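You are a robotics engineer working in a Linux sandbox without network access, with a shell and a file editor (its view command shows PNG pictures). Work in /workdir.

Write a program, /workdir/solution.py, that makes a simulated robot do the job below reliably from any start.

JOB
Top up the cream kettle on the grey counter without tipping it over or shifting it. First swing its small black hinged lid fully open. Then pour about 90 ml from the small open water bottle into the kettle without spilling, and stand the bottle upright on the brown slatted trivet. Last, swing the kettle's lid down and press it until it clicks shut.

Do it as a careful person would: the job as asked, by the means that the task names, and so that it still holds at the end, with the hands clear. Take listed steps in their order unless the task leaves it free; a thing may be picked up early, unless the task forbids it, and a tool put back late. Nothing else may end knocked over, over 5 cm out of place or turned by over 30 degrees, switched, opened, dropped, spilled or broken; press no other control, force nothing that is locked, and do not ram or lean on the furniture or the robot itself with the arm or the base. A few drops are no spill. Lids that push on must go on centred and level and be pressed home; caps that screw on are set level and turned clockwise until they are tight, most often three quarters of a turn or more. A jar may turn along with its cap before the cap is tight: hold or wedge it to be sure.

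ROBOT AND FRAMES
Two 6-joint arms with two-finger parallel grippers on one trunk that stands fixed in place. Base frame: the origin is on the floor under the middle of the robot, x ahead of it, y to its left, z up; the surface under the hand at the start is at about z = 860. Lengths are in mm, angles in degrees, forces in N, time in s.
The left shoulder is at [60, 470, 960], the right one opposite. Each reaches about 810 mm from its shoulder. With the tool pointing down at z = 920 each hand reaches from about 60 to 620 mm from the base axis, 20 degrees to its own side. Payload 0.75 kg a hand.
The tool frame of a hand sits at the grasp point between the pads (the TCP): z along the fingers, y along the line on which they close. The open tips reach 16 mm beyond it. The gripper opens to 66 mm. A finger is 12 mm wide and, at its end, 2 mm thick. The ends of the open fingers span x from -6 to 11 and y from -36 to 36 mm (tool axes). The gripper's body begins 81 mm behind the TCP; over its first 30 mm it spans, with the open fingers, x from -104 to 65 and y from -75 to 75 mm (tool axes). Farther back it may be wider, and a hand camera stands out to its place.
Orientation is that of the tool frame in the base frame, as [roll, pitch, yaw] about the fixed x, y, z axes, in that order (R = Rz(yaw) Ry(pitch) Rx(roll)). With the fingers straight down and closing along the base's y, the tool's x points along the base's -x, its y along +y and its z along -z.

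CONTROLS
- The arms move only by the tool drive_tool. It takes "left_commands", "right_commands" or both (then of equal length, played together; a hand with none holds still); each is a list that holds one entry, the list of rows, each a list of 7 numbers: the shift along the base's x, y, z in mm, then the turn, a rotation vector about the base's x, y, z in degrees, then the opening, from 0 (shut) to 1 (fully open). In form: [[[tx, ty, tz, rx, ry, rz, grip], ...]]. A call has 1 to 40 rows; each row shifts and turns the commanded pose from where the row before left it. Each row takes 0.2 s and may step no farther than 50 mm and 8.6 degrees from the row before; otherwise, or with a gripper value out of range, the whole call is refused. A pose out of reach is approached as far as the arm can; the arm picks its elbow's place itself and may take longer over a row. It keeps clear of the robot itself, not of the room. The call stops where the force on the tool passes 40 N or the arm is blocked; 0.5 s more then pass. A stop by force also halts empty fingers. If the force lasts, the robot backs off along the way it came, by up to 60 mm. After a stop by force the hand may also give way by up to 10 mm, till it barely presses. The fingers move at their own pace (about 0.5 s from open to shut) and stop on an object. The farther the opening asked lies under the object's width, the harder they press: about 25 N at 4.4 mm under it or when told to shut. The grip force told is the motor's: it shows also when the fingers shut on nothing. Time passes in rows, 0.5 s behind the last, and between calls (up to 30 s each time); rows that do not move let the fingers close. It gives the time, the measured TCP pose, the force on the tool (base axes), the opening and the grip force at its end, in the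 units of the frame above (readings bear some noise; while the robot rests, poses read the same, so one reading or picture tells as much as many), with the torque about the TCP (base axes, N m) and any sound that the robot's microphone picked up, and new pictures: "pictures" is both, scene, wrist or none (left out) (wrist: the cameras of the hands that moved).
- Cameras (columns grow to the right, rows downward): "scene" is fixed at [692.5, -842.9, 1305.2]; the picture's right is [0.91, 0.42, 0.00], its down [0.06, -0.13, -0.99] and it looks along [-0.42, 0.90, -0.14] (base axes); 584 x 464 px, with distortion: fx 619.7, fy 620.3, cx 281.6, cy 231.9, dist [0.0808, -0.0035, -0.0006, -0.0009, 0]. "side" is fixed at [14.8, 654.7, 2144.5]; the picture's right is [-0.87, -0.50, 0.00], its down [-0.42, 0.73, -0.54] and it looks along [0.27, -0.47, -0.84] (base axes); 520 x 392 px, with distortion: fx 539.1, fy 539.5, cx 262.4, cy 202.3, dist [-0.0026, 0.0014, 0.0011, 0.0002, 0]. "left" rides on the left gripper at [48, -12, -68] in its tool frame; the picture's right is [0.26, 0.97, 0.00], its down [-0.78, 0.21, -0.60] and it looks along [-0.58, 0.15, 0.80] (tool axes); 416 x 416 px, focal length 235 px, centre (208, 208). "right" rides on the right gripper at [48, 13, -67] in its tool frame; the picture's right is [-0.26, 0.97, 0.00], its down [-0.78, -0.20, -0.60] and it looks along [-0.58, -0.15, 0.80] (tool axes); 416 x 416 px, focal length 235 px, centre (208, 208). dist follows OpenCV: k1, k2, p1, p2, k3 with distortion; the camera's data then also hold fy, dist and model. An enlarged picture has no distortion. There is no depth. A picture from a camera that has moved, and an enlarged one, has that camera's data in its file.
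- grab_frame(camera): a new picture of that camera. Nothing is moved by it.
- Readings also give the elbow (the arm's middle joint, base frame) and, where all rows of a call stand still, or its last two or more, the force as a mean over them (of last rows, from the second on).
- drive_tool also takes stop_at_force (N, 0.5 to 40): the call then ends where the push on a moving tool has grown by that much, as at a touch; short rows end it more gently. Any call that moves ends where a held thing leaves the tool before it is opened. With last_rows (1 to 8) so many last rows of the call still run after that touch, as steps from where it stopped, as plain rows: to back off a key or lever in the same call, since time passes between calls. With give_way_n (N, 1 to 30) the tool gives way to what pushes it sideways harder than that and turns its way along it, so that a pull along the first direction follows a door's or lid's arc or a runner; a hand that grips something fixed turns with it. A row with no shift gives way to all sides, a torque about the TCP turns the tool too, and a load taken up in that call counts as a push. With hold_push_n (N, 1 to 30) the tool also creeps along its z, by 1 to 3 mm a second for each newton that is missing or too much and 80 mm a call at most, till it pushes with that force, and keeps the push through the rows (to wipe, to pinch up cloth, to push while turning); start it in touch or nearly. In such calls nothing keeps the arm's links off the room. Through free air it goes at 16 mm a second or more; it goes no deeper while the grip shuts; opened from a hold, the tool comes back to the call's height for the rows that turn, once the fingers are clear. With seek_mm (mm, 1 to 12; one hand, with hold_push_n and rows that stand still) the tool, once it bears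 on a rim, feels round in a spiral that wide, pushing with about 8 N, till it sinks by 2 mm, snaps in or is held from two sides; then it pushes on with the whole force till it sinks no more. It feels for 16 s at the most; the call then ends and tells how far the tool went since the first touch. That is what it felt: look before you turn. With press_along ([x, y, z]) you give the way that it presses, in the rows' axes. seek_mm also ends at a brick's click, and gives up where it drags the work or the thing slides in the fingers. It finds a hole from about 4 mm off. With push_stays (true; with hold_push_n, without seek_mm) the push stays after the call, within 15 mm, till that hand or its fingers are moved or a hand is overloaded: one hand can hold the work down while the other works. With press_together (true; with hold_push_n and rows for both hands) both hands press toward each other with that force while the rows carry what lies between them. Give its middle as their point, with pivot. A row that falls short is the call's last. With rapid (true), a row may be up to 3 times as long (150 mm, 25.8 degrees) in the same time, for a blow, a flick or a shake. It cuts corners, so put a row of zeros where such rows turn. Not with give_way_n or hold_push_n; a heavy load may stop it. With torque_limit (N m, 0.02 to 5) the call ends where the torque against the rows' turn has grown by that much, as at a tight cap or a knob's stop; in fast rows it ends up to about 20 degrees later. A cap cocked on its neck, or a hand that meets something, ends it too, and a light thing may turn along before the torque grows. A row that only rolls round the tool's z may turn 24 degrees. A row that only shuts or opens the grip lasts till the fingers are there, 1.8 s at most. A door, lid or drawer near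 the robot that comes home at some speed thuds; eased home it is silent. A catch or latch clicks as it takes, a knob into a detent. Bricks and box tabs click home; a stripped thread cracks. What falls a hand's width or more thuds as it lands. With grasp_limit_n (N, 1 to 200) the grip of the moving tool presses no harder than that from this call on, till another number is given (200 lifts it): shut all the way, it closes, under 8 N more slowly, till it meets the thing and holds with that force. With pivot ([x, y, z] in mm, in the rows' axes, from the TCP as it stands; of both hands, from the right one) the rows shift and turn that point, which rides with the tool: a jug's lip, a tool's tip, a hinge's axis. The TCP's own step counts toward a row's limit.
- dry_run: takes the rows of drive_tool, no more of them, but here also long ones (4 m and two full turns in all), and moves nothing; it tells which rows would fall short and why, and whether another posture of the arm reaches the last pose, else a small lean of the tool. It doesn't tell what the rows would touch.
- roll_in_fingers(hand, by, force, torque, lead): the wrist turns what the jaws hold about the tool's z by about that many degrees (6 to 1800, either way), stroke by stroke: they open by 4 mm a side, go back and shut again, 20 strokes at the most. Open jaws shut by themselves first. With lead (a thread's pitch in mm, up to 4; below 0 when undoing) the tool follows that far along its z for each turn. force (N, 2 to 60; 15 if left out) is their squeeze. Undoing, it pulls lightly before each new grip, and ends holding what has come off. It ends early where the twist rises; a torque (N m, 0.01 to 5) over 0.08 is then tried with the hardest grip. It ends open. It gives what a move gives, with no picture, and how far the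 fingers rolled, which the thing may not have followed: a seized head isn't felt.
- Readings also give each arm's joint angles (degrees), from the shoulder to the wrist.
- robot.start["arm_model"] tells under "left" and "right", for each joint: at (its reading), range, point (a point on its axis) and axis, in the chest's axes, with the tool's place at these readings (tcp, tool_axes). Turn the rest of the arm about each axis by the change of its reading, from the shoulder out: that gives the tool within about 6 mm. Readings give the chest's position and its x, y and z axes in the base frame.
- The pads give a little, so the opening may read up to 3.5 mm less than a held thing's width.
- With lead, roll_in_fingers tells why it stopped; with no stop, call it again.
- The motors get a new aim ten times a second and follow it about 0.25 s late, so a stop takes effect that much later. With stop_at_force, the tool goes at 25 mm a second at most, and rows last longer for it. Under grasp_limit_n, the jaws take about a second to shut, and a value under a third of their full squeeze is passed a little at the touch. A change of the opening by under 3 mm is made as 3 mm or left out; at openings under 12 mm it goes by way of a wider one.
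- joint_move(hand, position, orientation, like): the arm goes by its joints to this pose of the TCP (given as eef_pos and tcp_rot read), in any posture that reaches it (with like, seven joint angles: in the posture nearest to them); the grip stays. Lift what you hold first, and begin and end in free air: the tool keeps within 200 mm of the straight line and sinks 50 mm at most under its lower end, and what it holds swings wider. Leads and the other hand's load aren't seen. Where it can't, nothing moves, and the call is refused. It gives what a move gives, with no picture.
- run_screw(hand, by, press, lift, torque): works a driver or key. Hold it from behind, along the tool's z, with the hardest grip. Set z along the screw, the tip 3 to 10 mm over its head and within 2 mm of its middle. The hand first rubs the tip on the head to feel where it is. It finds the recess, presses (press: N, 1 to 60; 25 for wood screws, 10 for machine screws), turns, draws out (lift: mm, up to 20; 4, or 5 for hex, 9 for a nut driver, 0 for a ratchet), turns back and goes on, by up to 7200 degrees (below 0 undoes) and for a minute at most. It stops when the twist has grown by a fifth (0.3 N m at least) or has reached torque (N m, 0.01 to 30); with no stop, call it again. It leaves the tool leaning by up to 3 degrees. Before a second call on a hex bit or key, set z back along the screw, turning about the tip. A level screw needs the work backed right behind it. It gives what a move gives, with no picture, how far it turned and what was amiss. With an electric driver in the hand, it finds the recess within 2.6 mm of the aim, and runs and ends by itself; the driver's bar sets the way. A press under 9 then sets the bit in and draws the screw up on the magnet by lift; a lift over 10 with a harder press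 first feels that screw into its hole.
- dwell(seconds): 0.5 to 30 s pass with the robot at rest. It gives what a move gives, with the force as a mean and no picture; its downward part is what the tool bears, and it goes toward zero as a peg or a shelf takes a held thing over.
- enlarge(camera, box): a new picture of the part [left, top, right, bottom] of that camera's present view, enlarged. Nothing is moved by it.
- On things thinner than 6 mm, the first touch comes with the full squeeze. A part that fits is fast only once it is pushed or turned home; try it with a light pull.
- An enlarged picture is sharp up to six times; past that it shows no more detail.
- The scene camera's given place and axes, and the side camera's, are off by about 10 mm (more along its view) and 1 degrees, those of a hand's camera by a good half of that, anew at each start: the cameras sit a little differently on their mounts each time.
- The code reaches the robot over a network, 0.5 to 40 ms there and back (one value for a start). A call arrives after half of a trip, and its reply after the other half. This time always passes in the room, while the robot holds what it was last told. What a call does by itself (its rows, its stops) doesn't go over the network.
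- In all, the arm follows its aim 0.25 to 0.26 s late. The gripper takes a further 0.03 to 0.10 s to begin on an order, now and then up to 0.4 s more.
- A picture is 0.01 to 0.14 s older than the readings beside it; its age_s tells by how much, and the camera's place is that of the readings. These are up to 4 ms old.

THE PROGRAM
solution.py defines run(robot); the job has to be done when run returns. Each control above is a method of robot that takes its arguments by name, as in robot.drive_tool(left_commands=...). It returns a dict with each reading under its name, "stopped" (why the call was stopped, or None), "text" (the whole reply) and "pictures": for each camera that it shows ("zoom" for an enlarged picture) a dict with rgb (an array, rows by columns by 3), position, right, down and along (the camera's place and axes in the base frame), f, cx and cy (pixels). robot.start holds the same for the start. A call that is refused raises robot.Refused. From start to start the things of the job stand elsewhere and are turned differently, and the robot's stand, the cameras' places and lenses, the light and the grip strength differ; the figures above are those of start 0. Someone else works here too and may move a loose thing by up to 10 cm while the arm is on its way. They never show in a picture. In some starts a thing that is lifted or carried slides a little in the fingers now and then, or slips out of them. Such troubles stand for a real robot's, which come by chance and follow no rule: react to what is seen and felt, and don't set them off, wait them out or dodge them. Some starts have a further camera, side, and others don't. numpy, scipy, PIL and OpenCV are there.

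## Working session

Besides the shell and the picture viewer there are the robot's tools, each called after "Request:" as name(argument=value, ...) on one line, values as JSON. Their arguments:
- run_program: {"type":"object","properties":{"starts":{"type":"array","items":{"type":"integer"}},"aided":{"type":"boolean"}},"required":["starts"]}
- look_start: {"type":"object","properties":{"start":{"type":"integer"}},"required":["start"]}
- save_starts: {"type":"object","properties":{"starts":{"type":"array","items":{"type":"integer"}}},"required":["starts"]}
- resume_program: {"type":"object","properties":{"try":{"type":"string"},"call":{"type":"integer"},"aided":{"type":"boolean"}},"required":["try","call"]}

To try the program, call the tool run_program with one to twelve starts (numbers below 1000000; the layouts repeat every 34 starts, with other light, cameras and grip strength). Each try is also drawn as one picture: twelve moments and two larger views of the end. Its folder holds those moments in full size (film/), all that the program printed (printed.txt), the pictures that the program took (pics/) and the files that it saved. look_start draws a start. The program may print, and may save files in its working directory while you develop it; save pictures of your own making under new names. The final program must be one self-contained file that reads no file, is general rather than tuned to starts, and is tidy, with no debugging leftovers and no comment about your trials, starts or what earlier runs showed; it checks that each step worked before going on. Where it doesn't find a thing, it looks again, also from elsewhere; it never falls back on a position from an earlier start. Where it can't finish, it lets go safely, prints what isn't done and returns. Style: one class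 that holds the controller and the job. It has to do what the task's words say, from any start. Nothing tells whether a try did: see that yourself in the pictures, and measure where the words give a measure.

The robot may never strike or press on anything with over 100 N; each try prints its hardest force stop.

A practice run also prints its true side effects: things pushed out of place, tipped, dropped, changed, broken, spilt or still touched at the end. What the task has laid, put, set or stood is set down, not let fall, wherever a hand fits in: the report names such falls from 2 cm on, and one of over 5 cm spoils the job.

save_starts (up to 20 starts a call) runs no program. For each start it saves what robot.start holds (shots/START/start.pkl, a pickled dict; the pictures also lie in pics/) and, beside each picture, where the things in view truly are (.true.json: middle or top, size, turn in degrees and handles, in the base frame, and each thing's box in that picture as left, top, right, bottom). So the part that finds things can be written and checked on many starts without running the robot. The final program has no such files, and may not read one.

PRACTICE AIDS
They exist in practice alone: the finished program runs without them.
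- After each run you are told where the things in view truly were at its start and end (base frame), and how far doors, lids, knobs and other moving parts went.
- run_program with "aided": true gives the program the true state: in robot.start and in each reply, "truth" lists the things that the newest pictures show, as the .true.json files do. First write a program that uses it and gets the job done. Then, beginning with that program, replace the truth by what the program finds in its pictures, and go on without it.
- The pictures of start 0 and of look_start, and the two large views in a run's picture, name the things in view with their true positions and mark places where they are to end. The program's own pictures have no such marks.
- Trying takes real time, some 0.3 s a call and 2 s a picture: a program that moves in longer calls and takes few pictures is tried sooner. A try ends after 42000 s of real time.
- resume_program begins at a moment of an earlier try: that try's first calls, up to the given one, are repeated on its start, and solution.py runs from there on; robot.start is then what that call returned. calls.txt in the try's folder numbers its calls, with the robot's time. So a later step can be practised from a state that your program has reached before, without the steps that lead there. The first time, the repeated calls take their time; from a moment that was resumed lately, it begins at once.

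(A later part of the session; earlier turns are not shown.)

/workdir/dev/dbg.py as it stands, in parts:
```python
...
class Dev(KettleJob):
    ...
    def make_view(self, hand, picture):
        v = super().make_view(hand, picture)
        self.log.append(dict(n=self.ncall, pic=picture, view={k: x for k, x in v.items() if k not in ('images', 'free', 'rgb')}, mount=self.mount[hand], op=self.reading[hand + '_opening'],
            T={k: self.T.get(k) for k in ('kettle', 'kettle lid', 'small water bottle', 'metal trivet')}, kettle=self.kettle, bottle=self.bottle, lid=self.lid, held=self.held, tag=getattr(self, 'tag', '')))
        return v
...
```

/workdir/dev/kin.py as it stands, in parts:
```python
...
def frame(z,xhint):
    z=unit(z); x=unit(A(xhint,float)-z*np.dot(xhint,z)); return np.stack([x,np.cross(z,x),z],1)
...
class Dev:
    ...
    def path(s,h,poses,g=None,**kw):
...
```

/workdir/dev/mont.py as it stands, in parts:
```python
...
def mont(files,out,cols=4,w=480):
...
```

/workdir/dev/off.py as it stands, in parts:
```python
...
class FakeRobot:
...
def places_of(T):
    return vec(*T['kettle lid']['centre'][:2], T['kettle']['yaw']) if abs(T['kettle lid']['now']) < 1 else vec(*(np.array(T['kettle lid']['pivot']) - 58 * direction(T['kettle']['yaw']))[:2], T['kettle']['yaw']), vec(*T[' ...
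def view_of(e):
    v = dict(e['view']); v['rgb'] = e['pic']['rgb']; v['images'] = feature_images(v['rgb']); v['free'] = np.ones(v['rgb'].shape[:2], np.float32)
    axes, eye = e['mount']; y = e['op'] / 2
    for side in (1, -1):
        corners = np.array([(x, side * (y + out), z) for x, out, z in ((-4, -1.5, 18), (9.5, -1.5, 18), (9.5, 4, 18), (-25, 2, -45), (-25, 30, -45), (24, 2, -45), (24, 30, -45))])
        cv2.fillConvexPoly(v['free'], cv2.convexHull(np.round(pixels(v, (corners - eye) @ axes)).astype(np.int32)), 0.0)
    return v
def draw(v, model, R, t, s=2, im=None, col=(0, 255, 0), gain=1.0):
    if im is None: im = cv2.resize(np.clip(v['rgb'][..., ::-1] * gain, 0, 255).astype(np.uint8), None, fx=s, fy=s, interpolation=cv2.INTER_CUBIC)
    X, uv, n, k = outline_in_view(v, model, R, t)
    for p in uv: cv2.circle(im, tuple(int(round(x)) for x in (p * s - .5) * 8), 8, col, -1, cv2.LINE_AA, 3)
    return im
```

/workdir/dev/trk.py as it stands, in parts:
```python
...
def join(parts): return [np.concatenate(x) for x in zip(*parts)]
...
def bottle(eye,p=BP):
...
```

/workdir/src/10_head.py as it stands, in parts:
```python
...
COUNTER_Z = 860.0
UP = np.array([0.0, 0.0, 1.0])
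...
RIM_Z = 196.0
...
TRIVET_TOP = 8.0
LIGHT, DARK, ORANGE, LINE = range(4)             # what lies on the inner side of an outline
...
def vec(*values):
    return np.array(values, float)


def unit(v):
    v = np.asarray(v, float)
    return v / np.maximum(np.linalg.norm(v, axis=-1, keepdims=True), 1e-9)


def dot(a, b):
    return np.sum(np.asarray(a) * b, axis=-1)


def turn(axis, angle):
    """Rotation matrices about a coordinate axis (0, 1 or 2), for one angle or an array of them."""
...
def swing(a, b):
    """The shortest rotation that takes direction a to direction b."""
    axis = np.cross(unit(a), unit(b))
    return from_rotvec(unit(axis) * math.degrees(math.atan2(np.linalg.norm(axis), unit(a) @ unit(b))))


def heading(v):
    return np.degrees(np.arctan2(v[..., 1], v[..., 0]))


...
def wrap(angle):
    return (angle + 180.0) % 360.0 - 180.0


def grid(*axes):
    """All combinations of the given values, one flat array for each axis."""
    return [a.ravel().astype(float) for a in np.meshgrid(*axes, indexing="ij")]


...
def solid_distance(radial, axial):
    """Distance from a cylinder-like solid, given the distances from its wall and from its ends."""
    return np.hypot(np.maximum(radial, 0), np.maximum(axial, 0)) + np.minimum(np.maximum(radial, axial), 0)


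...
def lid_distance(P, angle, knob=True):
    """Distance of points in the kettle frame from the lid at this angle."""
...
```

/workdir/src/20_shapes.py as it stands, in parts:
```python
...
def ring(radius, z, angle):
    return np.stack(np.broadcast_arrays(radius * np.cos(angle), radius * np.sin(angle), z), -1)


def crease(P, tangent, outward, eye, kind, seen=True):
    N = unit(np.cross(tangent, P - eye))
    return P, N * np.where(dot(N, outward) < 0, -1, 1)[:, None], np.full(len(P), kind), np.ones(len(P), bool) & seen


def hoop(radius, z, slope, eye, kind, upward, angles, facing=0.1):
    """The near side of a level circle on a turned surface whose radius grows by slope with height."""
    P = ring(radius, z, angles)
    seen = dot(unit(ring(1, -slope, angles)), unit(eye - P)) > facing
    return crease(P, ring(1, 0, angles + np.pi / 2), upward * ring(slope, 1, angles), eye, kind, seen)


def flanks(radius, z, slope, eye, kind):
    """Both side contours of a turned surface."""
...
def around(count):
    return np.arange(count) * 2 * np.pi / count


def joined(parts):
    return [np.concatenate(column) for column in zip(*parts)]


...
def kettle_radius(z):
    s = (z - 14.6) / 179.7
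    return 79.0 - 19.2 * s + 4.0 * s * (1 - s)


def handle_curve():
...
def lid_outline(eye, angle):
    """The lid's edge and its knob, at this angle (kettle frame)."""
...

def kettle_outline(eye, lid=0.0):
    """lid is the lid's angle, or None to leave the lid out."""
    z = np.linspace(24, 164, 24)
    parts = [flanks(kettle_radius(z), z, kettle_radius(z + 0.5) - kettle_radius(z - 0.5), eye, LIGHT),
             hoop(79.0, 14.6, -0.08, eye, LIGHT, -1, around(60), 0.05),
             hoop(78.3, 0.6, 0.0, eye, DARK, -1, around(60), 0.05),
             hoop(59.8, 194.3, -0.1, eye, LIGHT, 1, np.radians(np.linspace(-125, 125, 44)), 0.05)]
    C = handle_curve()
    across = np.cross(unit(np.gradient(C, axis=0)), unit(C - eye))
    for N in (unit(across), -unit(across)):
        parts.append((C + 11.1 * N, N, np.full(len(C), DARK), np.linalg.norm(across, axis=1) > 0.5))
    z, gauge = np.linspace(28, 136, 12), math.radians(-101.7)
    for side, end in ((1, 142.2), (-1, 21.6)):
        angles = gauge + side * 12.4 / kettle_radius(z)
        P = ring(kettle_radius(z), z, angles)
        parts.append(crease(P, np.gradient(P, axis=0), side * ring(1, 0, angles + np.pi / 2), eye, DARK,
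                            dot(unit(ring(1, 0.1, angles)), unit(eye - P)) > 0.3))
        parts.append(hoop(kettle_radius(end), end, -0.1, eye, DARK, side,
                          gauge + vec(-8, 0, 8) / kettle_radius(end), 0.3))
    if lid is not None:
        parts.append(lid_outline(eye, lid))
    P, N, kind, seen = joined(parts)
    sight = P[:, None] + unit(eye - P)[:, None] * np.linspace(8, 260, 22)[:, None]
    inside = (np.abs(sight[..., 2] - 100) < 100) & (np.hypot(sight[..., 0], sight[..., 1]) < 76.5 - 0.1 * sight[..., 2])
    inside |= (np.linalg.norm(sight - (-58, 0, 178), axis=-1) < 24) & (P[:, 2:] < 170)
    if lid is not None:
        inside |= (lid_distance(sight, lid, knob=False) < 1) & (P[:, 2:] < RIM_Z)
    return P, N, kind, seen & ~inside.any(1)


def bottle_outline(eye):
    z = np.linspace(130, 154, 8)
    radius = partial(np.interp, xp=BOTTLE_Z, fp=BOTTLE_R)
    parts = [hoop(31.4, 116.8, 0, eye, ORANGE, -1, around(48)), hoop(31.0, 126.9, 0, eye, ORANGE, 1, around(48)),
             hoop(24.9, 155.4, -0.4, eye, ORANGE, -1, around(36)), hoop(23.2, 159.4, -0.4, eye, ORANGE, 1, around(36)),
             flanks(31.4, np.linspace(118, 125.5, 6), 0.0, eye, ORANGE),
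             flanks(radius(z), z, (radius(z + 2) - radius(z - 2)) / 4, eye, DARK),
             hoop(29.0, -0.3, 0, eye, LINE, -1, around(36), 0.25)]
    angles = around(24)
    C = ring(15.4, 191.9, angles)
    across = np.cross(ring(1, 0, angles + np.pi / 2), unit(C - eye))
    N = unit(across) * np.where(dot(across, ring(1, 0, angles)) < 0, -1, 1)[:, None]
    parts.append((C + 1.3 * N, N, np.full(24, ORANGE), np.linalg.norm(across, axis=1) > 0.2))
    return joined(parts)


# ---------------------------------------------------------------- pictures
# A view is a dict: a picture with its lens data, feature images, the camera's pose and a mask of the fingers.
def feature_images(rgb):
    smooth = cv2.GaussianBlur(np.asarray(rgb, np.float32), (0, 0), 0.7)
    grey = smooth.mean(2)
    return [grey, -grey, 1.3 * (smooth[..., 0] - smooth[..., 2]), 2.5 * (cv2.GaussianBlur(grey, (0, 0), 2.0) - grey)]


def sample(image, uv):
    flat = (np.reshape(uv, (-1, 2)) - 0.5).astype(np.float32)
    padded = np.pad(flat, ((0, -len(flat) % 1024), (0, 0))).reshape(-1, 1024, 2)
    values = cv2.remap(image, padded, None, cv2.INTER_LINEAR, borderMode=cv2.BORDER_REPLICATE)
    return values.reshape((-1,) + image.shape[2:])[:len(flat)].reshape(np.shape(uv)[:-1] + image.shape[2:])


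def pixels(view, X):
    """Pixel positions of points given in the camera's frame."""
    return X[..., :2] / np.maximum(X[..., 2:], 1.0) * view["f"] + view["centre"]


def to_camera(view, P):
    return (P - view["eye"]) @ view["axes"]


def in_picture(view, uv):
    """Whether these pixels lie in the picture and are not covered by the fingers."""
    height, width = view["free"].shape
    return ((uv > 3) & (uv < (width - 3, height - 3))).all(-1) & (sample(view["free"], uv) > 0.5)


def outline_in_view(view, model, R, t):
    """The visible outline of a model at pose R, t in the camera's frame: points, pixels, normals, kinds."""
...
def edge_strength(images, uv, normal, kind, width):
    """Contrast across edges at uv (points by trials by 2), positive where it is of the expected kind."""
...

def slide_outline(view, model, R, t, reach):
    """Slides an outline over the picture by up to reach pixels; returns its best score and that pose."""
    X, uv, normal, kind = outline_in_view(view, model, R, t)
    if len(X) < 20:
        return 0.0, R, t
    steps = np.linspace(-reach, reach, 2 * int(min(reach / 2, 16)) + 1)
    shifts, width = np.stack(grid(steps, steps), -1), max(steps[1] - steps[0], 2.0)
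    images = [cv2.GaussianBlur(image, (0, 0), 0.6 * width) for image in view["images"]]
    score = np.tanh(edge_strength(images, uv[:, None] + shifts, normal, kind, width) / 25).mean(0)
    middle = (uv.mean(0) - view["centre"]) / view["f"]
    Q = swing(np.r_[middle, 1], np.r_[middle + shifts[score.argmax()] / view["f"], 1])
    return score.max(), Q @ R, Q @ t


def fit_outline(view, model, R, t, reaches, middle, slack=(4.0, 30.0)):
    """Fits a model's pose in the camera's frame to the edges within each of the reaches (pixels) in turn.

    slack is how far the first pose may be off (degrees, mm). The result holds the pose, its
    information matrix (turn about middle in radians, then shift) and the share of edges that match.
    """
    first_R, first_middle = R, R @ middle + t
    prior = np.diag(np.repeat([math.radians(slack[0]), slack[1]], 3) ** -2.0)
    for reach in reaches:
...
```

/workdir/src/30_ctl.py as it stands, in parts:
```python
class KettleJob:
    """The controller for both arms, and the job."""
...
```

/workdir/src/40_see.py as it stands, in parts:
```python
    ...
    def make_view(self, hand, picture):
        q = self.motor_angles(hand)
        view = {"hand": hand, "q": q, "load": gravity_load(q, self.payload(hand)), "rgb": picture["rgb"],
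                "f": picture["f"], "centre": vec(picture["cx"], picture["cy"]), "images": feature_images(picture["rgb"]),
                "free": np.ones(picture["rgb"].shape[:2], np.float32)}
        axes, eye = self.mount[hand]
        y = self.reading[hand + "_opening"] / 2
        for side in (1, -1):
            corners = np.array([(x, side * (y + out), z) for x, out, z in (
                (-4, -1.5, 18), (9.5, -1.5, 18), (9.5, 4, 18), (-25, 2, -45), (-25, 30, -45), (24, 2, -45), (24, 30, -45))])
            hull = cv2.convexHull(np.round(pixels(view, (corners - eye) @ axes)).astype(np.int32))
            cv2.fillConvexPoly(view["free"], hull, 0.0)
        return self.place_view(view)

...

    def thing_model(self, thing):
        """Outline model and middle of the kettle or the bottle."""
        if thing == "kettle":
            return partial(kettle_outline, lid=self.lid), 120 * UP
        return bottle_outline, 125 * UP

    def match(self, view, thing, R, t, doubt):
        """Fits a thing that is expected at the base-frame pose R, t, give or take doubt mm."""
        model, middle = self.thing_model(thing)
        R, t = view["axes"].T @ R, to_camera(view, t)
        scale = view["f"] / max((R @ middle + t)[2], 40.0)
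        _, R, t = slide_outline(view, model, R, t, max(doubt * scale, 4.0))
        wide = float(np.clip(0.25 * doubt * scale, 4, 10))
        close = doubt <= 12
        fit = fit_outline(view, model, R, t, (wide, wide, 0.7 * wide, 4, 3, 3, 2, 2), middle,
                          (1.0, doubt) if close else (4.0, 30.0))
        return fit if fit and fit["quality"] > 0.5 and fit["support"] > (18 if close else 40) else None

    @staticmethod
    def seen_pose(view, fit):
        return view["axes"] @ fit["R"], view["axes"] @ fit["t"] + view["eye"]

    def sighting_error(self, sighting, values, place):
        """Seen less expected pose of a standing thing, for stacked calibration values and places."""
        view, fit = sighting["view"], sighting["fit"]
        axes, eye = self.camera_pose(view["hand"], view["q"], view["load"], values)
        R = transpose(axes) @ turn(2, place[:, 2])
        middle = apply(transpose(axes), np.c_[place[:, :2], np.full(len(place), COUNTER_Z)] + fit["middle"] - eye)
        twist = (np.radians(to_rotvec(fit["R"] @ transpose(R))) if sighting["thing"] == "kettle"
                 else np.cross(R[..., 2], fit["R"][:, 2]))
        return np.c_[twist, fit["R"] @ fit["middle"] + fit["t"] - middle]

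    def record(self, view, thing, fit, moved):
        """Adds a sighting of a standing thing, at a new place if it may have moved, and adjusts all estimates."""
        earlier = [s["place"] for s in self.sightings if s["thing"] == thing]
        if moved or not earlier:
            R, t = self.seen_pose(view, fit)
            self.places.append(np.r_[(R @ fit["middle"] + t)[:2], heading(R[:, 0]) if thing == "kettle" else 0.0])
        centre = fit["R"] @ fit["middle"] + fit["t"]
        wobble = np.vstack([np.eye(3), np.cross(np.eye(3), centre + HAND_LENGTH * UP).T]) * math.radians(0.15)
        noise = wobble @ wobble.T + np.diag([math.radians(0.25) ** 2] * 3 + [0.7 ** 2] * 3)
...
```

View /tmp/m.png

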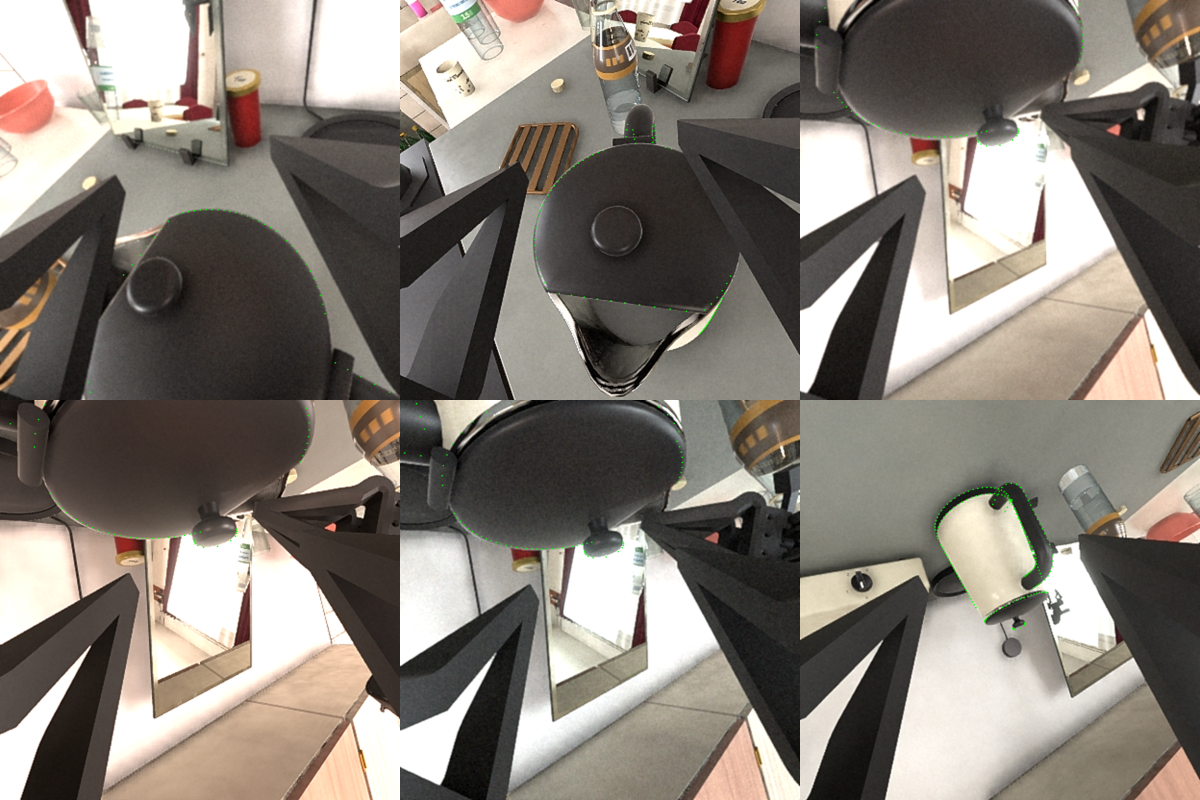

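```bash
cd /workdir; head -8 runs/016_start90/dev.txt | cut -c1-200; head -7 runs/016_start0/dev.txt | cut -c1-200;  head -12 runs/015_start90/dev.txt | cut -c1-200; python3 - <<'EOF'
import pickle,numpy as np
np.set_printoptions(suppress=True,precision=0)
for e in pickle.load(open('/workdir/runs/016_start90/log.pkl','rb'))[:5]: print(e['view']['q'])
EOF
```

```text
[0 0s] right mount True [ 46.44  14.86 -69.14]
[2 2s] right True kettle q 0.63 n 130 mis 0.0 [13.2  12.21 -3.53] [0. 0.]
[2 2s] right True bottle q 0.73 n 92 mis 6.0 [13.29 11.27 -3.59] [20.07  4.9 ]
[6 6s] [-0.   -0.19 -0.31  3.76 -0.57 -0.71 -0.01 -0.01 -0.05 -0.01 -0.01 -0.02 -0.02 -0.01]
[6 6s] plan 130 1 28.06092834176831 12.19116247893282 [  54.45   13.12   98.14 -110.89   16.23  -59.48]
[11 10s] True 1.3156097044971047
[21 19s] down 4 [ 1.32 -0.47 16.92] [ 0.5  -0.36 -1.65] F [5.7, 3.7, 13.0] T [0.05, 0.67, 0.36] op 40.0 gf 0.0
[22 20s] down 1 [ 1.31 -0.6  16.85] [ 0.44 -0.16 -1.82] F [7.5, 7.2, 15.0] T [0.04, 0.75, 0.21] op 40.0 gf 0.1
[0 0s] right mount True [ 41.18  11.33 -70.56]
[2 2s] right True kettle q 0.86 n 129 mis 1.0 [14.45  3.96 -2.27] [0. 0.]
[2 2s] right True bottle q 0.58 n 82 mis 0.7 [14.33  2.27 -2.48] [27.46  3.69]
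[4 4s] right True kettle q 0.91 n 89 mis 0.6 [-1.84  4.73 -0.06] [ 0.57 12.6 ]
[6 6s] right True kettle q 0.90 n 89 mis 2.1 [-1.41  4.68  0.22] [ 1.94 12.05]
[6 6s] [ 0.    0.19 -0.3   1.55  0.12 -4.92  0.02 -0.02 -0.02 -0.17 -0.22 -0.01 -0.13 -0.05]
[6 6s] plan 15 1 24.581534297739395 34.78722979275456 [ 39.55   0.83 108.29  71.46  21.36 101.86]
[0 0s] left mount True [ 45.81 -19.8  -64.96]
[2 2s] left True kettle q 0.79 n 149 mis 0.4 [0.75 7.5  1.09] [0. 0.]
[2 2s] left True bottle q 0.87 n 118 mis 1.2 [2.26 0.58 0.76] [-2.31 -1.32]
[4 4s] left True kettle q 0.83 n 141 mis 1.9 [-1.49 -2.06 -0.11] [-3.15 -3.5 ]
[4 4s] left True bottle q 0.86 n 118 mis 0.5 [-1.9  -1.89 -0.08] [-3.84 -3.35]
[6 6s] left True kettle q 0.78 n 172 mis 16.1 [-4.37 -0.24 -0.15] [-5.   -1.95]
[6 6s] left True bottle q 0.81 n 59 mis 0.4 [-4.08 -0.52 -0.1 ] [-4.71 -2.53]
[6 6s] [-0.   -0.21  0.36 -0.54 -0.01  1.1  -0.01  0.02  0.07  0.27  0.31 -0.04  0.16  0.01]
[8 9s] right mount True [ 46.44  14.86 -69.14]
[10 10s] right True kettle q 0.61 n 125 mis 8.1 [-5.16  2.08 -0.33] [-5.46 -0.49]
[10 10s] right True bottle q 0.74 n 94 mis 8.4 [-4.26  2.72 -0.29] [-5.14 -0.38]
[12 12s] right True kettle q 0.85 n 143 mis 5.5 [-1.99  5.29 -0.15] [-3.97  1.67]
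[  0. -19.  91.  -0. 109.   0.]
[ 10. -12.  91.  41.  99. -22.]
[ 39. -10. 115.  26.  40. -24.]
[ 62.  -1.  97. -39.  63. -29.]
[ 55.  11.  94. -93.  16. -81.]
```

```bash
cd /workdir; cat > /tmp/t1.py <<'EOF'
exec(open('/workdir/dev/off.py').read()); sys.path.insert(0,'dev'); from mont import mont
ims=[];seen=set()
for f in sorted(glob.glob('runs/*/log.pkl')):
    best=None
    for e in pickle.load(open(f,'rb')):
        if 'view' not in e or not e['T'].get('metal trivet') or 'mount' not in e: continue
        v=view_of(e); T=e['T']['metal trivet']; x,y=np.meshgrid(np.arange(-120,120.),np.arange(-120,120.))
        P=np.stack([x,-y,0*x],-1)@turn(2,T['yaw']).T+vec(*T['centre'][:2],868); X=to_camera(v,P); uv=pixels(v,X)
        ok=(in_picture(v,uv)&(X[...,2]>0))[40:-40,40:-40].mean(); d=np.linalg.norm(X[120,120]); sc=ok**4*(v['eye'][2]-868)/d**2
        if best is None or sc>best[0]: best=(sc,sample(v['rgb'],uv)[...,::-1])
    s=f.split('start')[1].split('/')[0]
    if best and best[0]>0.0005 and s not in seen: seen.add(s); ims.append(np.ascontiguousarray(best[1]))
print(seen); mont(ims,'/tmp/m.png',4,240)
EOF
python3 /tmp/t1.py
```

```text
{'13', '90', '0', '56', '22'}[ WARN:0@2.428] global loadsave.cpp:1063 imwrite_ Unsupported depth image for selected encoder is fallbacked to CV_8U.
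```

View /tmp/m.png

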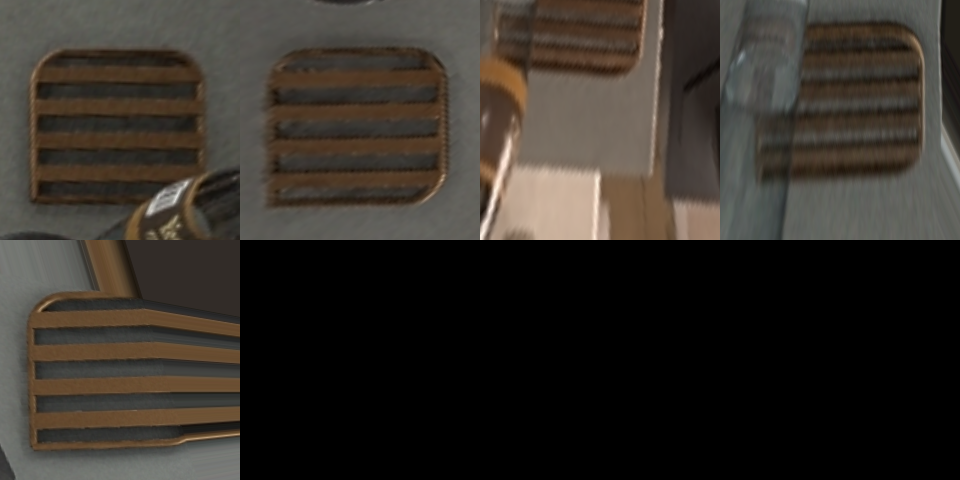

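```bash
cd /workdir; python3 - <<'EOF'
s=open('src/20_shapes.py').read()
a=s.index('def kettle_outline'); b=s.index('def bottle_outline')
s=s[:a]+'''def kettle_fittings(eye):
    """The outlines of the handle and of the water gauge."""
    C = handle_curve()
    across = np.cross(unit(np.gradient(C, axis=0)), unit(C - eye))
    parts = [(C + 11.1 * N, N, np.full(len(C), DARK), np.linalg.norm(across, axis=1) > 0.5)
             for N in (unit(across), -unit(across))]
    z, gauge = np.linspace(28, 136, 12), math.radians(-101.7)
    for side, end in ((1, 142.2), (-1, 21.6)):
        angles = gauge + side * 12.4 / kettle_radius(z)
        P = ring(kettle_radius(z), z, angles)
        parts.append(crease(P, np.gradient(P, axis=0), side * ring(1, 0, angles + np.pi / 2), eye, DARK,
                            dot(unit(ring(1, 0.1, angles)), unit(eye - P)) > 0.3))
        parts.append(hoop(kettle_radius(end), end, -0.1, eye, DARK, side,
                          gauge + vec(-8, 0, 8) / kettle_radius(end), 0.3))
    return parts


def kettle_outline(eye, lid=0.0, fittings=True):
    """lid is the lid's angle, or None to leave the lid out."""
    z = np.linspace(24, 164, 24)
    parts = [flanks(kettle_radius(z), z, kettle_radius(z + 0.5) - kettle_radius(z - 0.5), eye, LIGHT),
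             hoop(79.0, 14.6, -0.08, eye, LIGHT, -1, around(60), 0.05),
             hoop(78.3, 0.6, 0.0, eye, DARK, -1, around(60), 0.05),
             hoop(59.8, 194.3, -0.1, eye, LIGHT, 1, np.radians(np.linspace(-125, 125, 44)) if fittings else around(60), 0.05)]
    parts += kettle_fittings(eye) if fittings else []
    parts += [] if lid is None else [lid_outline(eye, lid)]
    P, N, kind, seen = joined(parts)
    sight = P[:, None] + unit(eye - P)[:, None] * np.linspace(8, 260, 22)[:, None]
    inside = (np.abs(sight[..., 2] - 100) < 100) & (np.hypot(sight[..., 0], sight[..., 1]) < 76.5 - 0.1 * sight[..., 2])
    if fittings:
        inside |= (np.linalg.norm(sight - (-58, 0, 178), axis=-1) < 24) & (P[:, 2:] < 170)
    if lid is not None:
        inside |= (lid_distance(sight, lid, knob=False) < 1) & (P[:, 2:] < RIM_Z)
    return P, N, kind, seen & ~inside.any(1)


'''+s[b:]
s=s.replace('''# ---------------------------------------------------------------- pictures''','''def trivet_pattern(yaw, pixel):
    """The trivet from above, its frame and slats as ones; rows go along x."""
    steps = np.arange(-120, 120.1, 1.0)
    x, y, _ = np.abs((np.c_[tuple(grid(steps, steps, [0]))] @ turn(2, yaw)).T)
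    edge = solid_distance(x - 62, y - 52) - 24
    pattern = (edge < 0) & ((edge > -6) | (np.abs(y % 34 - 17) < 8))
    size = int(240 / pixel) + 1
    return cv2.resize(pattern.reshape(len(steps), -1).astype(np.float32), (size, size), interpolation=cv2.INTER_AREA)


# ---------------------------------------------------------------- pictures''')
a=s.index('def slide_outline'); b=s.index('def fit_outline')
s=s[:a]+'''def outline_scores(view, model, R, t, shifts, width):
    """How well an outline lies on edges of about this width (pixels), for each shift in the camera's frame."""
    X, _, normal, kind = outline_in_view(view, model, R, t)
    if len(X) < 20:
        return np.zeros(len(shifts))
    width = round(max(width, 1.0))
    if width not in view["blurred"]:
        view["blurred"][width] = [cv2.GaussianBlur(image, (0, 0), 0.6 * width) for image in view["images"]]
    uv = pixels(view, X[:, None] + shifts)
    strength = edge_strength(view["blurred"][width], uv, normal, kind, width) * in_picture(view, uv)
    return np.tanh(strength / 25).sum(0) / math.sqrt(len(X))


'''+s[b:]
open('src/20_shapes.py','w').write(s)
s=open('src/40_see.py').read()
s=s.replace('''"free": np.ones(picture["rgb"].shape[:2], np.float32)}''','''"blurred": {}, "free": np.ones(picture["rgb"].shape[:2], np.float32)}''')
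a=s.index('    def thing_model'); b=s.index('    @staticmethod\n    def seen_pose')
s=s[:a]+'''    def thing_model(self, thing):
        """Outline model and middle of the kettle or the bottle."""
        if thing == "kettle":
            return partial(kettle_outline, lid=self.lid), 160 * UP
        return bottle_outline, 130 * UP

    def match(self, view, thing, R, t, doubt, slack=3.0):
        """Fits a thing that is expected at the base-frame pose R, t, give or take doubt mm and slack degrees."""
        model, middle = self.thing_model(thing)
        R, t = view["axes"].T @ R, to_camera(view, t)
        centre = R @ middle + t
        scale = view["f"] / max(centre[2], 40.0)
        steps = np.linspace(-doubt, doubt, 2 * int(np.clip(doubt * scale / 2, 2, 12)) + 1)
        depths = steps[::len(steps) // 2] * 0.5 if centre[2] < 250 else [0.0]
        shifts = np.stack(grid(steps, steps, depths), -1) @ swing(UP, centre).T
        width = max((steps[1] - steps[0]) * scale, 2.0)
        t = t + shifts[outline_scores(view, model, R, t, shifts, width).argmax()]
        wide = min(2.5 * width, 12.0)
        fit = fit_outline(view, model, R, t, (wide, wide, 0.7 * wide, 4, 3, 3, 2, 2), middle, (slack, max(doubt, 20)))
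        return fit if fit and fit["quality"] > 0.5 and fit["support"] > (22 if centre[2] < 200 else 40) else None

    def search(self, view, thing, low, high):
        """Looks for a standing thing all over a rectangle of the counter."""
        model = partial(kettle_outline, lid=None, fittings=False) if thing == "kettle" else bottle_outline
        axes, found = view["axes"], []
        steps = np.arange(-24, 25, 4.0)
        shifts = np.stack(grid(steps, steps, [0]), -1)
        for x, y in zip(*grid(*(np.arange(a, b + 25, 50) for a, b in zip(low, high)))):
            t = to_camera(view, vec(x, y, COUNTER_Z))
            scores = outline_scores(view, model, axes.T, t, shifts @ axes, 6 * view["f"] / np.linalg.norm(t))
            found.append((scores.max(), vec(x, y, COUNTER_Z) + shifts[scores.argmax()]))
        fits = []
        for score, t in sorted(found, key=lambda entry: -entry[0])[:5]:
            for yaw in ([] if score < 1.5 else self.likely_yaws(view, t) if thing == "kettle" else [0.0]):
                fit = self.match(view, thing, turn(2, yaw), t, 8, 4.0)
                if fit and (axes @ fit["R"])[2, 2] > 0.98 and abs(self.seen_pose(view, fit)[1][2] - COUNTER_Z) < 45:
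                    fits.append(fit)
        return max(fits, key=lambda fit: fit["support"] * fit["quality"], default=None)

    def likely_yaws(self, view, t):
        """The three turns of a kettle at t that suit the picture best."""
        model, yaws, t = self.thing_model("kettle")[0], np.arange(0, 360, 8.0), to_camera(view, t)
        shifts = np.stack(grid((-4, 0, 4), (-4, 0, 4), [0]), -1)
        scores = np.array([outline_scores(view, model, view["axes"].T @ turn(2, yaw), t, shifts,
                                          5 * view["f"] / np.linalg.norm(t)).max() for yaw in yaws])
        peaks = (scores >= np.roll(scores, 1)) & (scores >= np.roll(scores, -1))
        return yaws[np.argsort(-scores * peaks)[:3]]

    def search_trivet(self, view):
        """Matches the trivet's slats to the counter as seen from above; returns a score and its place."""
        pixel = 3.0
        xs, ys = np.arange(100, 780, pixel), np.arange(-200, 700, pixel)
        P = np.stack(grid(xs, ys, [COUNTER_Z + TRIVET_TOP]), -1).reshape(len(xs), len(ys), 3)
        X = to_camera(view, P)
        uv = pixels(view, X)
        free = in_picture(view, uv) & (X[..., 2] > 0)
        for thing, reach in ((self.kettle, 85), (self.bottle, 38)):
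            if thing is not None:
                for height in np.arange(0, 211, 15):
                    sight = P + (view["eye"] - P) * height / (view["eye"][2] - COUNTER_Z)
                    free &= np.linalg.norm(sight[..., :2] - thing[:2], axis=-1) > reach
        if not free.any():
            return 0.0, None
        rgb = sample(np.asarray(view["rgb"], np.float32), uv)
        brown = (rgb[..., 0] - rgb[..., 2]) / (rgb[..., 0] + rgb[..., 2] + 30)
        brown = np.clip(brown - np.median(brown[free]), -0.05, 0.25).astype(np.float32) * free
        brown += self.random.normal(0, 0.01, brown.shape).astype(np.float32)
        best = (0.0, None)
        for yaw in np.arange(0, 180, 4.0):
            pattern = trivet_pattern(yaw, pixel)
            scores = cv2.matchTemplate(brown, pattern, cv2.TM_CCOEFF_NORMED)
            i, j = np.unravel_index(scores.argmax(), scores.shape)
            if scores[i, j] > best[0]:
                best = (scores[i, j], vec(xs[i + len(pattern) // 2], ys[j + len(pattern) // 2], yaw))
        return best

'''+s[b:]
open('src/40_see.py','w').write(s)
s=open('dev/off.py').read()
s=s.replace("v['images'] = feature_images(v['rgb']);","v['images'] = feature_images(v['rgb']); v['blurred'] = {};")
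open('dev/off.py','w').write(s)
s=open('dev/dbg.py').read()
s=s.replace("('images', 'free', 'rgb')","('images', 'free', 'rgb', 'blurred')")
open('dev/dbg.py','w').write(s)
EOF
cat > /tmp/d1.py <<'EOF'
exec(open('/workdir/dev/off.py').read()); import time
d=KettleJob(FakeRobot(0))
for f in sorted(glob.glob('runs/01[1-6]*/log.pkl')):
    out=[]
    for e in pickle.load(open(f,'rb')):
        if 'mount' not in e or e['n']==0 or e['n']>14 or e['view']['f']>300: continue
        v=view_of(e); K,B,T=places_of(e['T'])
        if np.linalg.norm(v['eye']-vec(*K[:2],1000))<230: continue
        d.lid=0; t0=time.time(); s=''
        for th,P,lo,hi in (('kettle',K,(300,-400),(700,100)),('bottle',B,(250,-200),(720,500))):
            X=to_camera(v,vec(*P[:2],970)); vis=X[2]>0 and in_picture(v,pixels(v,X))
            fit=d.search(v,th,lo,hi)
            if fit:
                R,t=d.seen_pose(v,fit); s+=' %s %.2f/%d e%d'%(th[0],fit['quality'],fit['support'],np.linalg.norm(t[:2]-P[:2]))+(' y%d'%wrap(heading(R[:,0])-P[2]) if th=='kettle' else '')
            else: s+=' %s %s'%(th[0],'MISS' if vis else '-')
        d.kettle,d.bottle=K,B; sc,pl=d.search_trivet(v); X=to_camera(v,vec(*T[:2],868))
        s+=' t%s %.2f e%d'%('' if X[2]>0 and in_picture(v,pixels(v,X)) else '-',sc,np.linalg.norm(pl[:2]-T[:2]) if sc else -1)
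        out.append(s)
    print(f[5:-8],'%.1fs'%(time.time()-t0),' |'.join(out))
EOF
python3 /tmp/d1.py
```

```text
011_start0 2.1s  k 0.61/124 e22 y-140 b MISS t 0.41 e70 | k 0.88/92 e6 y-14 b MISS t 0.64 e19 | k 0.87/87 e3 y0 b MISS t 0.35 e10 | k 0.90/136 e6 y3 b 0.65/94 e19 t 0.89 e9
011_start13 2.0s  k 0.68/131 e13 y-2 b MISS t- 0.33 e292 | k 0.81/142 e14 y-1 b 0.54/77 e14 t 0.80 e33 | k 0.75/139 e9 y0 b - t- 0.15 e267 | k 0.68/102 e10 y2 b 0.67/92 e5 t 0.75 e1
011_start3 1.7s  k 0.82/178 e7 y-1 b - t- 0.07 e322 | k 0.71/133 e11 y-1 b 0.86/28 e13 t- 0.09 e227 | k 0.78/174 e6 y0 b 0.82/98 e5 t 0.78 e18 | k 0.77/156 e4 y0 b 0.97/46 e2 t- 0.43 e39
012_start8 1.7s 
013_start0 2.0s  k 0.57/115 e25 y-142 b MISS t 0.41 e70 | k 0.89/92 e6 y-13 b MISS t 0.65 e17 | k 0.87/86 e4 y33 b MISS t 0.38 e8 | k 0.89/133 e4 y3 b 0.65/94 e17 t 0.87 e3
013_start13 2.0s  k 0.68/131 e14 y-2 b MISS t- 0.32 e297 | k 0.78/147 e13 y-1 b 0.77/111 e14 t- 0.63 e44 | k 0.66/122 e5 y0 b MISS t 0.56 e7 | k 0.67/125 e13 y0 b MISS t- 0.32 e375
013_start3 1.8s  k 0.80/173 e7 y-1 b - t- 0.08 e326 | k 0.72/136 e14 y-2 b 0.84/29 e16 t- 0.11 e235 | k 0.76/171 e7 y0 b 0.79/95 e7 t 0.77 e21 | k 0.78/159 e5 y0 b 0.97/47 e5 t- 0.43 e45
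014_start0 2.1s  k 0.59/127 e22 y160 b MISS t 0.41 e73 | k 0.89/93 e7 y-14 b MISS t 0.64 e17 | k 0.85/87 e5 y-1 b MISS t 0.36 e8 | k 0.88/132 e5 y3 b 0.64/93 e15 t 0.88 e7
014_start3 1.7s  k 0.80/173 e7 y-1 b - t- 0.08 e301 | k 0.71/134 e14 y-1 b 0.83/28 e16 t- 0.12 e268 | k 0.76/171 e7 y0 b 0.79/94 e7 t 0.77 e20 | k 0.78/158 e5 y0 b 0.98/48 e3 t- 0.44 e45
015_start22 2.0s  k 0.85/131 e6 y12 b 0.87/116 e1 t- 0.29 e366 | k 0.82/122 e4 y11 b 0.84/108 e6 t- 0.60 e8 | k 0.85/154 e4 y0 b - t- 0.12 e410 | k - b - t- 0.07 e216 | k 0.51/96 e35 y-8 b MISS t 0.35 e181 | k MISS b 0.84/97 e10 t 0.42 e27 | k 0.75/159 e5 y-1 b 0.61/86 e20 t- 0.32 e49
015_start56 2.0s  k 0.77/138 e3 y0 b 0.83/112 e1 t- 0.28 e367 | k 0.75/112 e4 y11 b 0.79/110 e5 t 0.59 e5 | k 0.82/187 e5 y0 b 0.81/57 e7 t- 0.14 e404 | k - b - t- 0.06 e323 | k MISS b MISS t 0.35 e293 | k 0.76/145 e4 y-1 b 0.93/43 e0 t 0.52 e14 | k 0.76/139 e3 y-1 b 0.79/96 e6 t- 0.23 e365
015_start90 1.9s  k 0.79/145 e2 y0 b 0.87/117 e1 t- 0.29 e367 | k 0.81/120 e3 y11 b 0.86/117 e4 t 0.60 e5 | k 0.82/174 e4 y0 b 0.81/59 e6 t- 0.10 e409 | k - b - t- 0.06 e370 | k MISS b - t 0.34 e182 | k 0.86/144 e10 y0 b 0.80/100 e6 t 0.44 e25 | k 0.72/158 e4 y-1 b 0.61/49 e25 t- 0.34 e155
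016_start0 2.3s  k 0.61/124 e22 y-140 b MISS t 0.41 e70 | k 0.89/93 e6 y-14 b MISS t 0.65 e17 | k 0.90/92 e4 y0 b MISS t 0.37 e10
016_start90 2.3s  k MISS b - t 0.34 e166 | k 0.50/93 e23 y-1 b - t 0.44 e68 | k 0.59/102 e40 y0 b MISS t 0.46 e126
```

```bash
cd /workdir; cat > /tmp/d2.py <<'EOF'
exec(open('/workdir/dev/off.py').read()); sys.path.insert(0,'dev'); from mont import mont
ims=[]
for run,i in (('011_start0',0),('011_start0',1),('011_start13',0),('013_start13',2),('015_start22',4),('015_start22',5),('016_start90',0),('016_start90',2)):
    L=[e for e in pickle.load(open(f'runs/{run}/log.pkl','rb')) if e['n']>0]; e=L[i]; v=view_of(e); K,B,T=places_of(e['T'])
    im=draw(v,bottle_outline,v['axes'].T,to_camera(v,vec(*B[:2],860)),s=1); ims.append(im)
mont(ims,'/tmp/m.png',4,360)
EOF
python3 /tmp/d2.py
```

```text
(no output)
```

View /tmp/m.png

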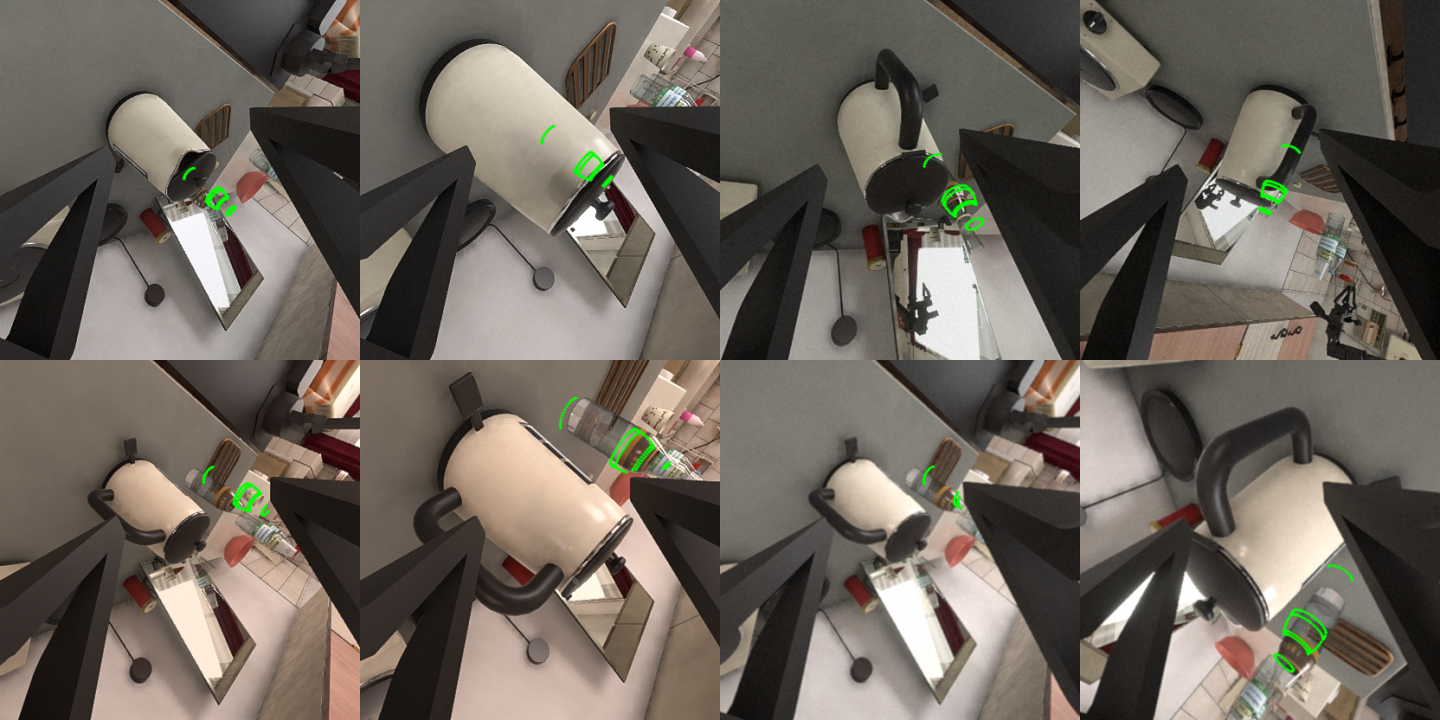

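```bash
cd /workdir; python3 - <<'EOF'
s=open('src/40_see.py').read()
a=s.index('    def search(self'); b=s.index('    def likely_yaws')
s=s[:a]+'''    def search(self, view, thing, low, high):
        """Looks for a standing thing all over a rectangle of the counter."""
        plain = partial(kettle_outline, lid=None, fittings=False) if thing == "kettle" else bottle_outline
        axes, found = view["axes"], []
        calibrated = sum(s["view"]["hand"] == view["hand"] for s in self.sightings) > 2
        steps, extra = np.arange(-30, 31, 5.0), 0 if calibrated else 60
        shifts = np.stack(grid(steps, steps, [0] if calibrated else [-36, -18, 0, 18, 36]), -1)
        for x, y in zip(*grid(*(np.arange(a - extra, b + extra + 30, 60) for a, b in zip(low, high)))):
            t = to_camera(view, vec(x, y, COUNTER_Z))
            scores = outline_scores(view, plain, axes.T, t, shifts @ axes, 7 * view["f"] / np.linalg.norm(t))
            found.append((scores.max(), axes.T, t + shifts[scores.argmax()] @ axes))
        fits = []
        for score, R, t in sorted(found, key=lambda entry: -entry[0])[:5]:
            rough = score > 1.5 and fit_outline(view, plain, R, t, (7, 7, 5, 4, 3), 130 * UP)
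            if rough:
                R, t = self.seen_pose(view, rough)
                for yaw in self.likely_yaws(view, R, t) if thing == "kettle" else [0.0]:
                    fit = self.match(view, thing, R @ turn(2, yaw), t, 5, 4.0)
                    if fit and (axes @ fit["R"])[2, 2] > 0.975 and abs(self.seen_pose(view, fit)[1][2] - COUNTER_Z) < 20 + extra:
                        fits.append(fit)
        return max(fits, key=lambda fit: fit["support"] * fit["quality"], default=None)

'''+s[b:]
a=s.index('    def likely_yaws'); b=s.index('    def search_trivet')
s=s[:a]+'''    def likely_yaws(self, view, R, t):
        """The three turns about its axis that suit the picture best, for a kettle at the pose R, t."""
        model, yaws, t = self.thing_model("kettle")[0], np.arange(0, 360, 6.0), to_camera(view, t)
        scores = np.array([outline_scores(view, model, view["axes"].T @ R @ turn(2, yaw), t, np.zeros((1, 3)),
                                          4 * view["f"] / np.linalg.norm(t))[0] for yaw in yaws])
        peaks = (scores >= np.roll(scores, 1)) & (scores >= np.roll(scores, -1))
        return yaws[np.argsort(-scores * peaks)[:3]]

'''+s[b:]
open('src/40_see.py','w').write(s)
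EOF
sed -i 's/01\[1-6\]/01[156]/' /tmp/d1.py; python3 /tmp/d1.py
```

```text
011_start0 4.1s  k 0.88/128 e21 y-3 b 0.61/89 e37 t 0.41 e70 | k 0.88/92 e6 y-15 b MISS t 0.64 e19 | k 0.89/88 e3 y0 b MISS t 0.35 e10 | k 0.85/135 e6 y-15 b 0.64/92 e19 t 0.89 e9
011_start13 3.2s  k 0.68/131 e13 y-2 b MISS t- 0.33 e292 | k 0.81/143 e14 y-1 b 0.54/77 e12 t 0.80 e33 | k 0.64/121 e10 y0 b - t- 0.15 e267 | k 0.68/102 e10 y2 b 0.68/92 e5 t 0.75 e1
011_start3 2.8s  k 0.77/167 e9 y-1 b - t- 0.07 e322 | k 0.73/139 e11 y-2 b 0.88/28 e13 t- 0.09 e227 | k 0.78/174 e6 y0 b 0.83/100 e5 t 0.78 e18 | k 0.78/158 e4 y0 b 0.97/46 e4 t- 0.43 e39
015_start22 3.9s  k 0.86/132 e6 y12 b 0.87/116 e1 t- 0.30 e366 | k 0.82/138 e7 y0 b 0.85/109 e6 t- 0.60 e8 | k 0.85/155 e4 y0 b - t- 0.11 e403 | k - b - t- 0.07 e249 | k 0.64/124 e29 y-4 b 0.71/102 e40 t 0.35 e165 | k 0.66/118 e14 y0 b 0.63/82 e412 t 0.42 e27 | k 0.74/158 e2 y-1 b 0.78/109 e2 t- 0.31 e47
015_start56 3.6s  k 0.79/121 e3 y11 b 0.83/112 e1 t- 0.28 e367 | k 0.73/123 e7 y0 b 0.79/110 e5 t 0.59 e5 | k 0.81/179 e4 y0 b 0.81/57 e7 t- 0.14 e354 | k - b - t- 0.06 e172 | k 0.69/143 e29 y-4 b 0.70/95 e40 t 0.35 e293 | k 0.76/145 e4 y-1 b 0.93/43 e0 t 0.51 e17 | k 0.75/138 e3 y-1 b 0.79/97 e8 t- 0.24 e360
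015_start90 4.0s  k 0.81/149 e2 y0 b 0.87/117 e1 t- 0.29 e367 | k 0.81/135 e7 y0 b 0.86/117 e4 t 0.60 e5 | k 0.80/168 e3 y0 b 0.81/59 e6 t- 0.10 e352 | k - b - t- 0.06 e335 | k 0.63/130 e29 y-4 b 0.65/85 e44 t 0.34 e136 | k 0.85/143 e10 y0 b 0.80/99 e6 t 0.44 e23 | k 0.71/156 e3 y-1 b 0.59/51 e19 t- 0.34 e155
016_start0 3.6s  k 0.88/128 e21 y-3 b 0.61/89 e36 t 0.41 e70 | k 0.88/92 e6 y-15 b MISS t 0.65 e17 | k 0.90/90 e4 y0 b MISS t 0.37 e10
016_start90 3.4s  k 0.65/135 e28 y-4 b 0.73/93 e39 t 0.34 e166 | k 0.73/128 e18 y-3 b - t 0.44 e71 | k 0.60/103 e40 y0 b 0.88/124 e36 t 0.46 e126
```

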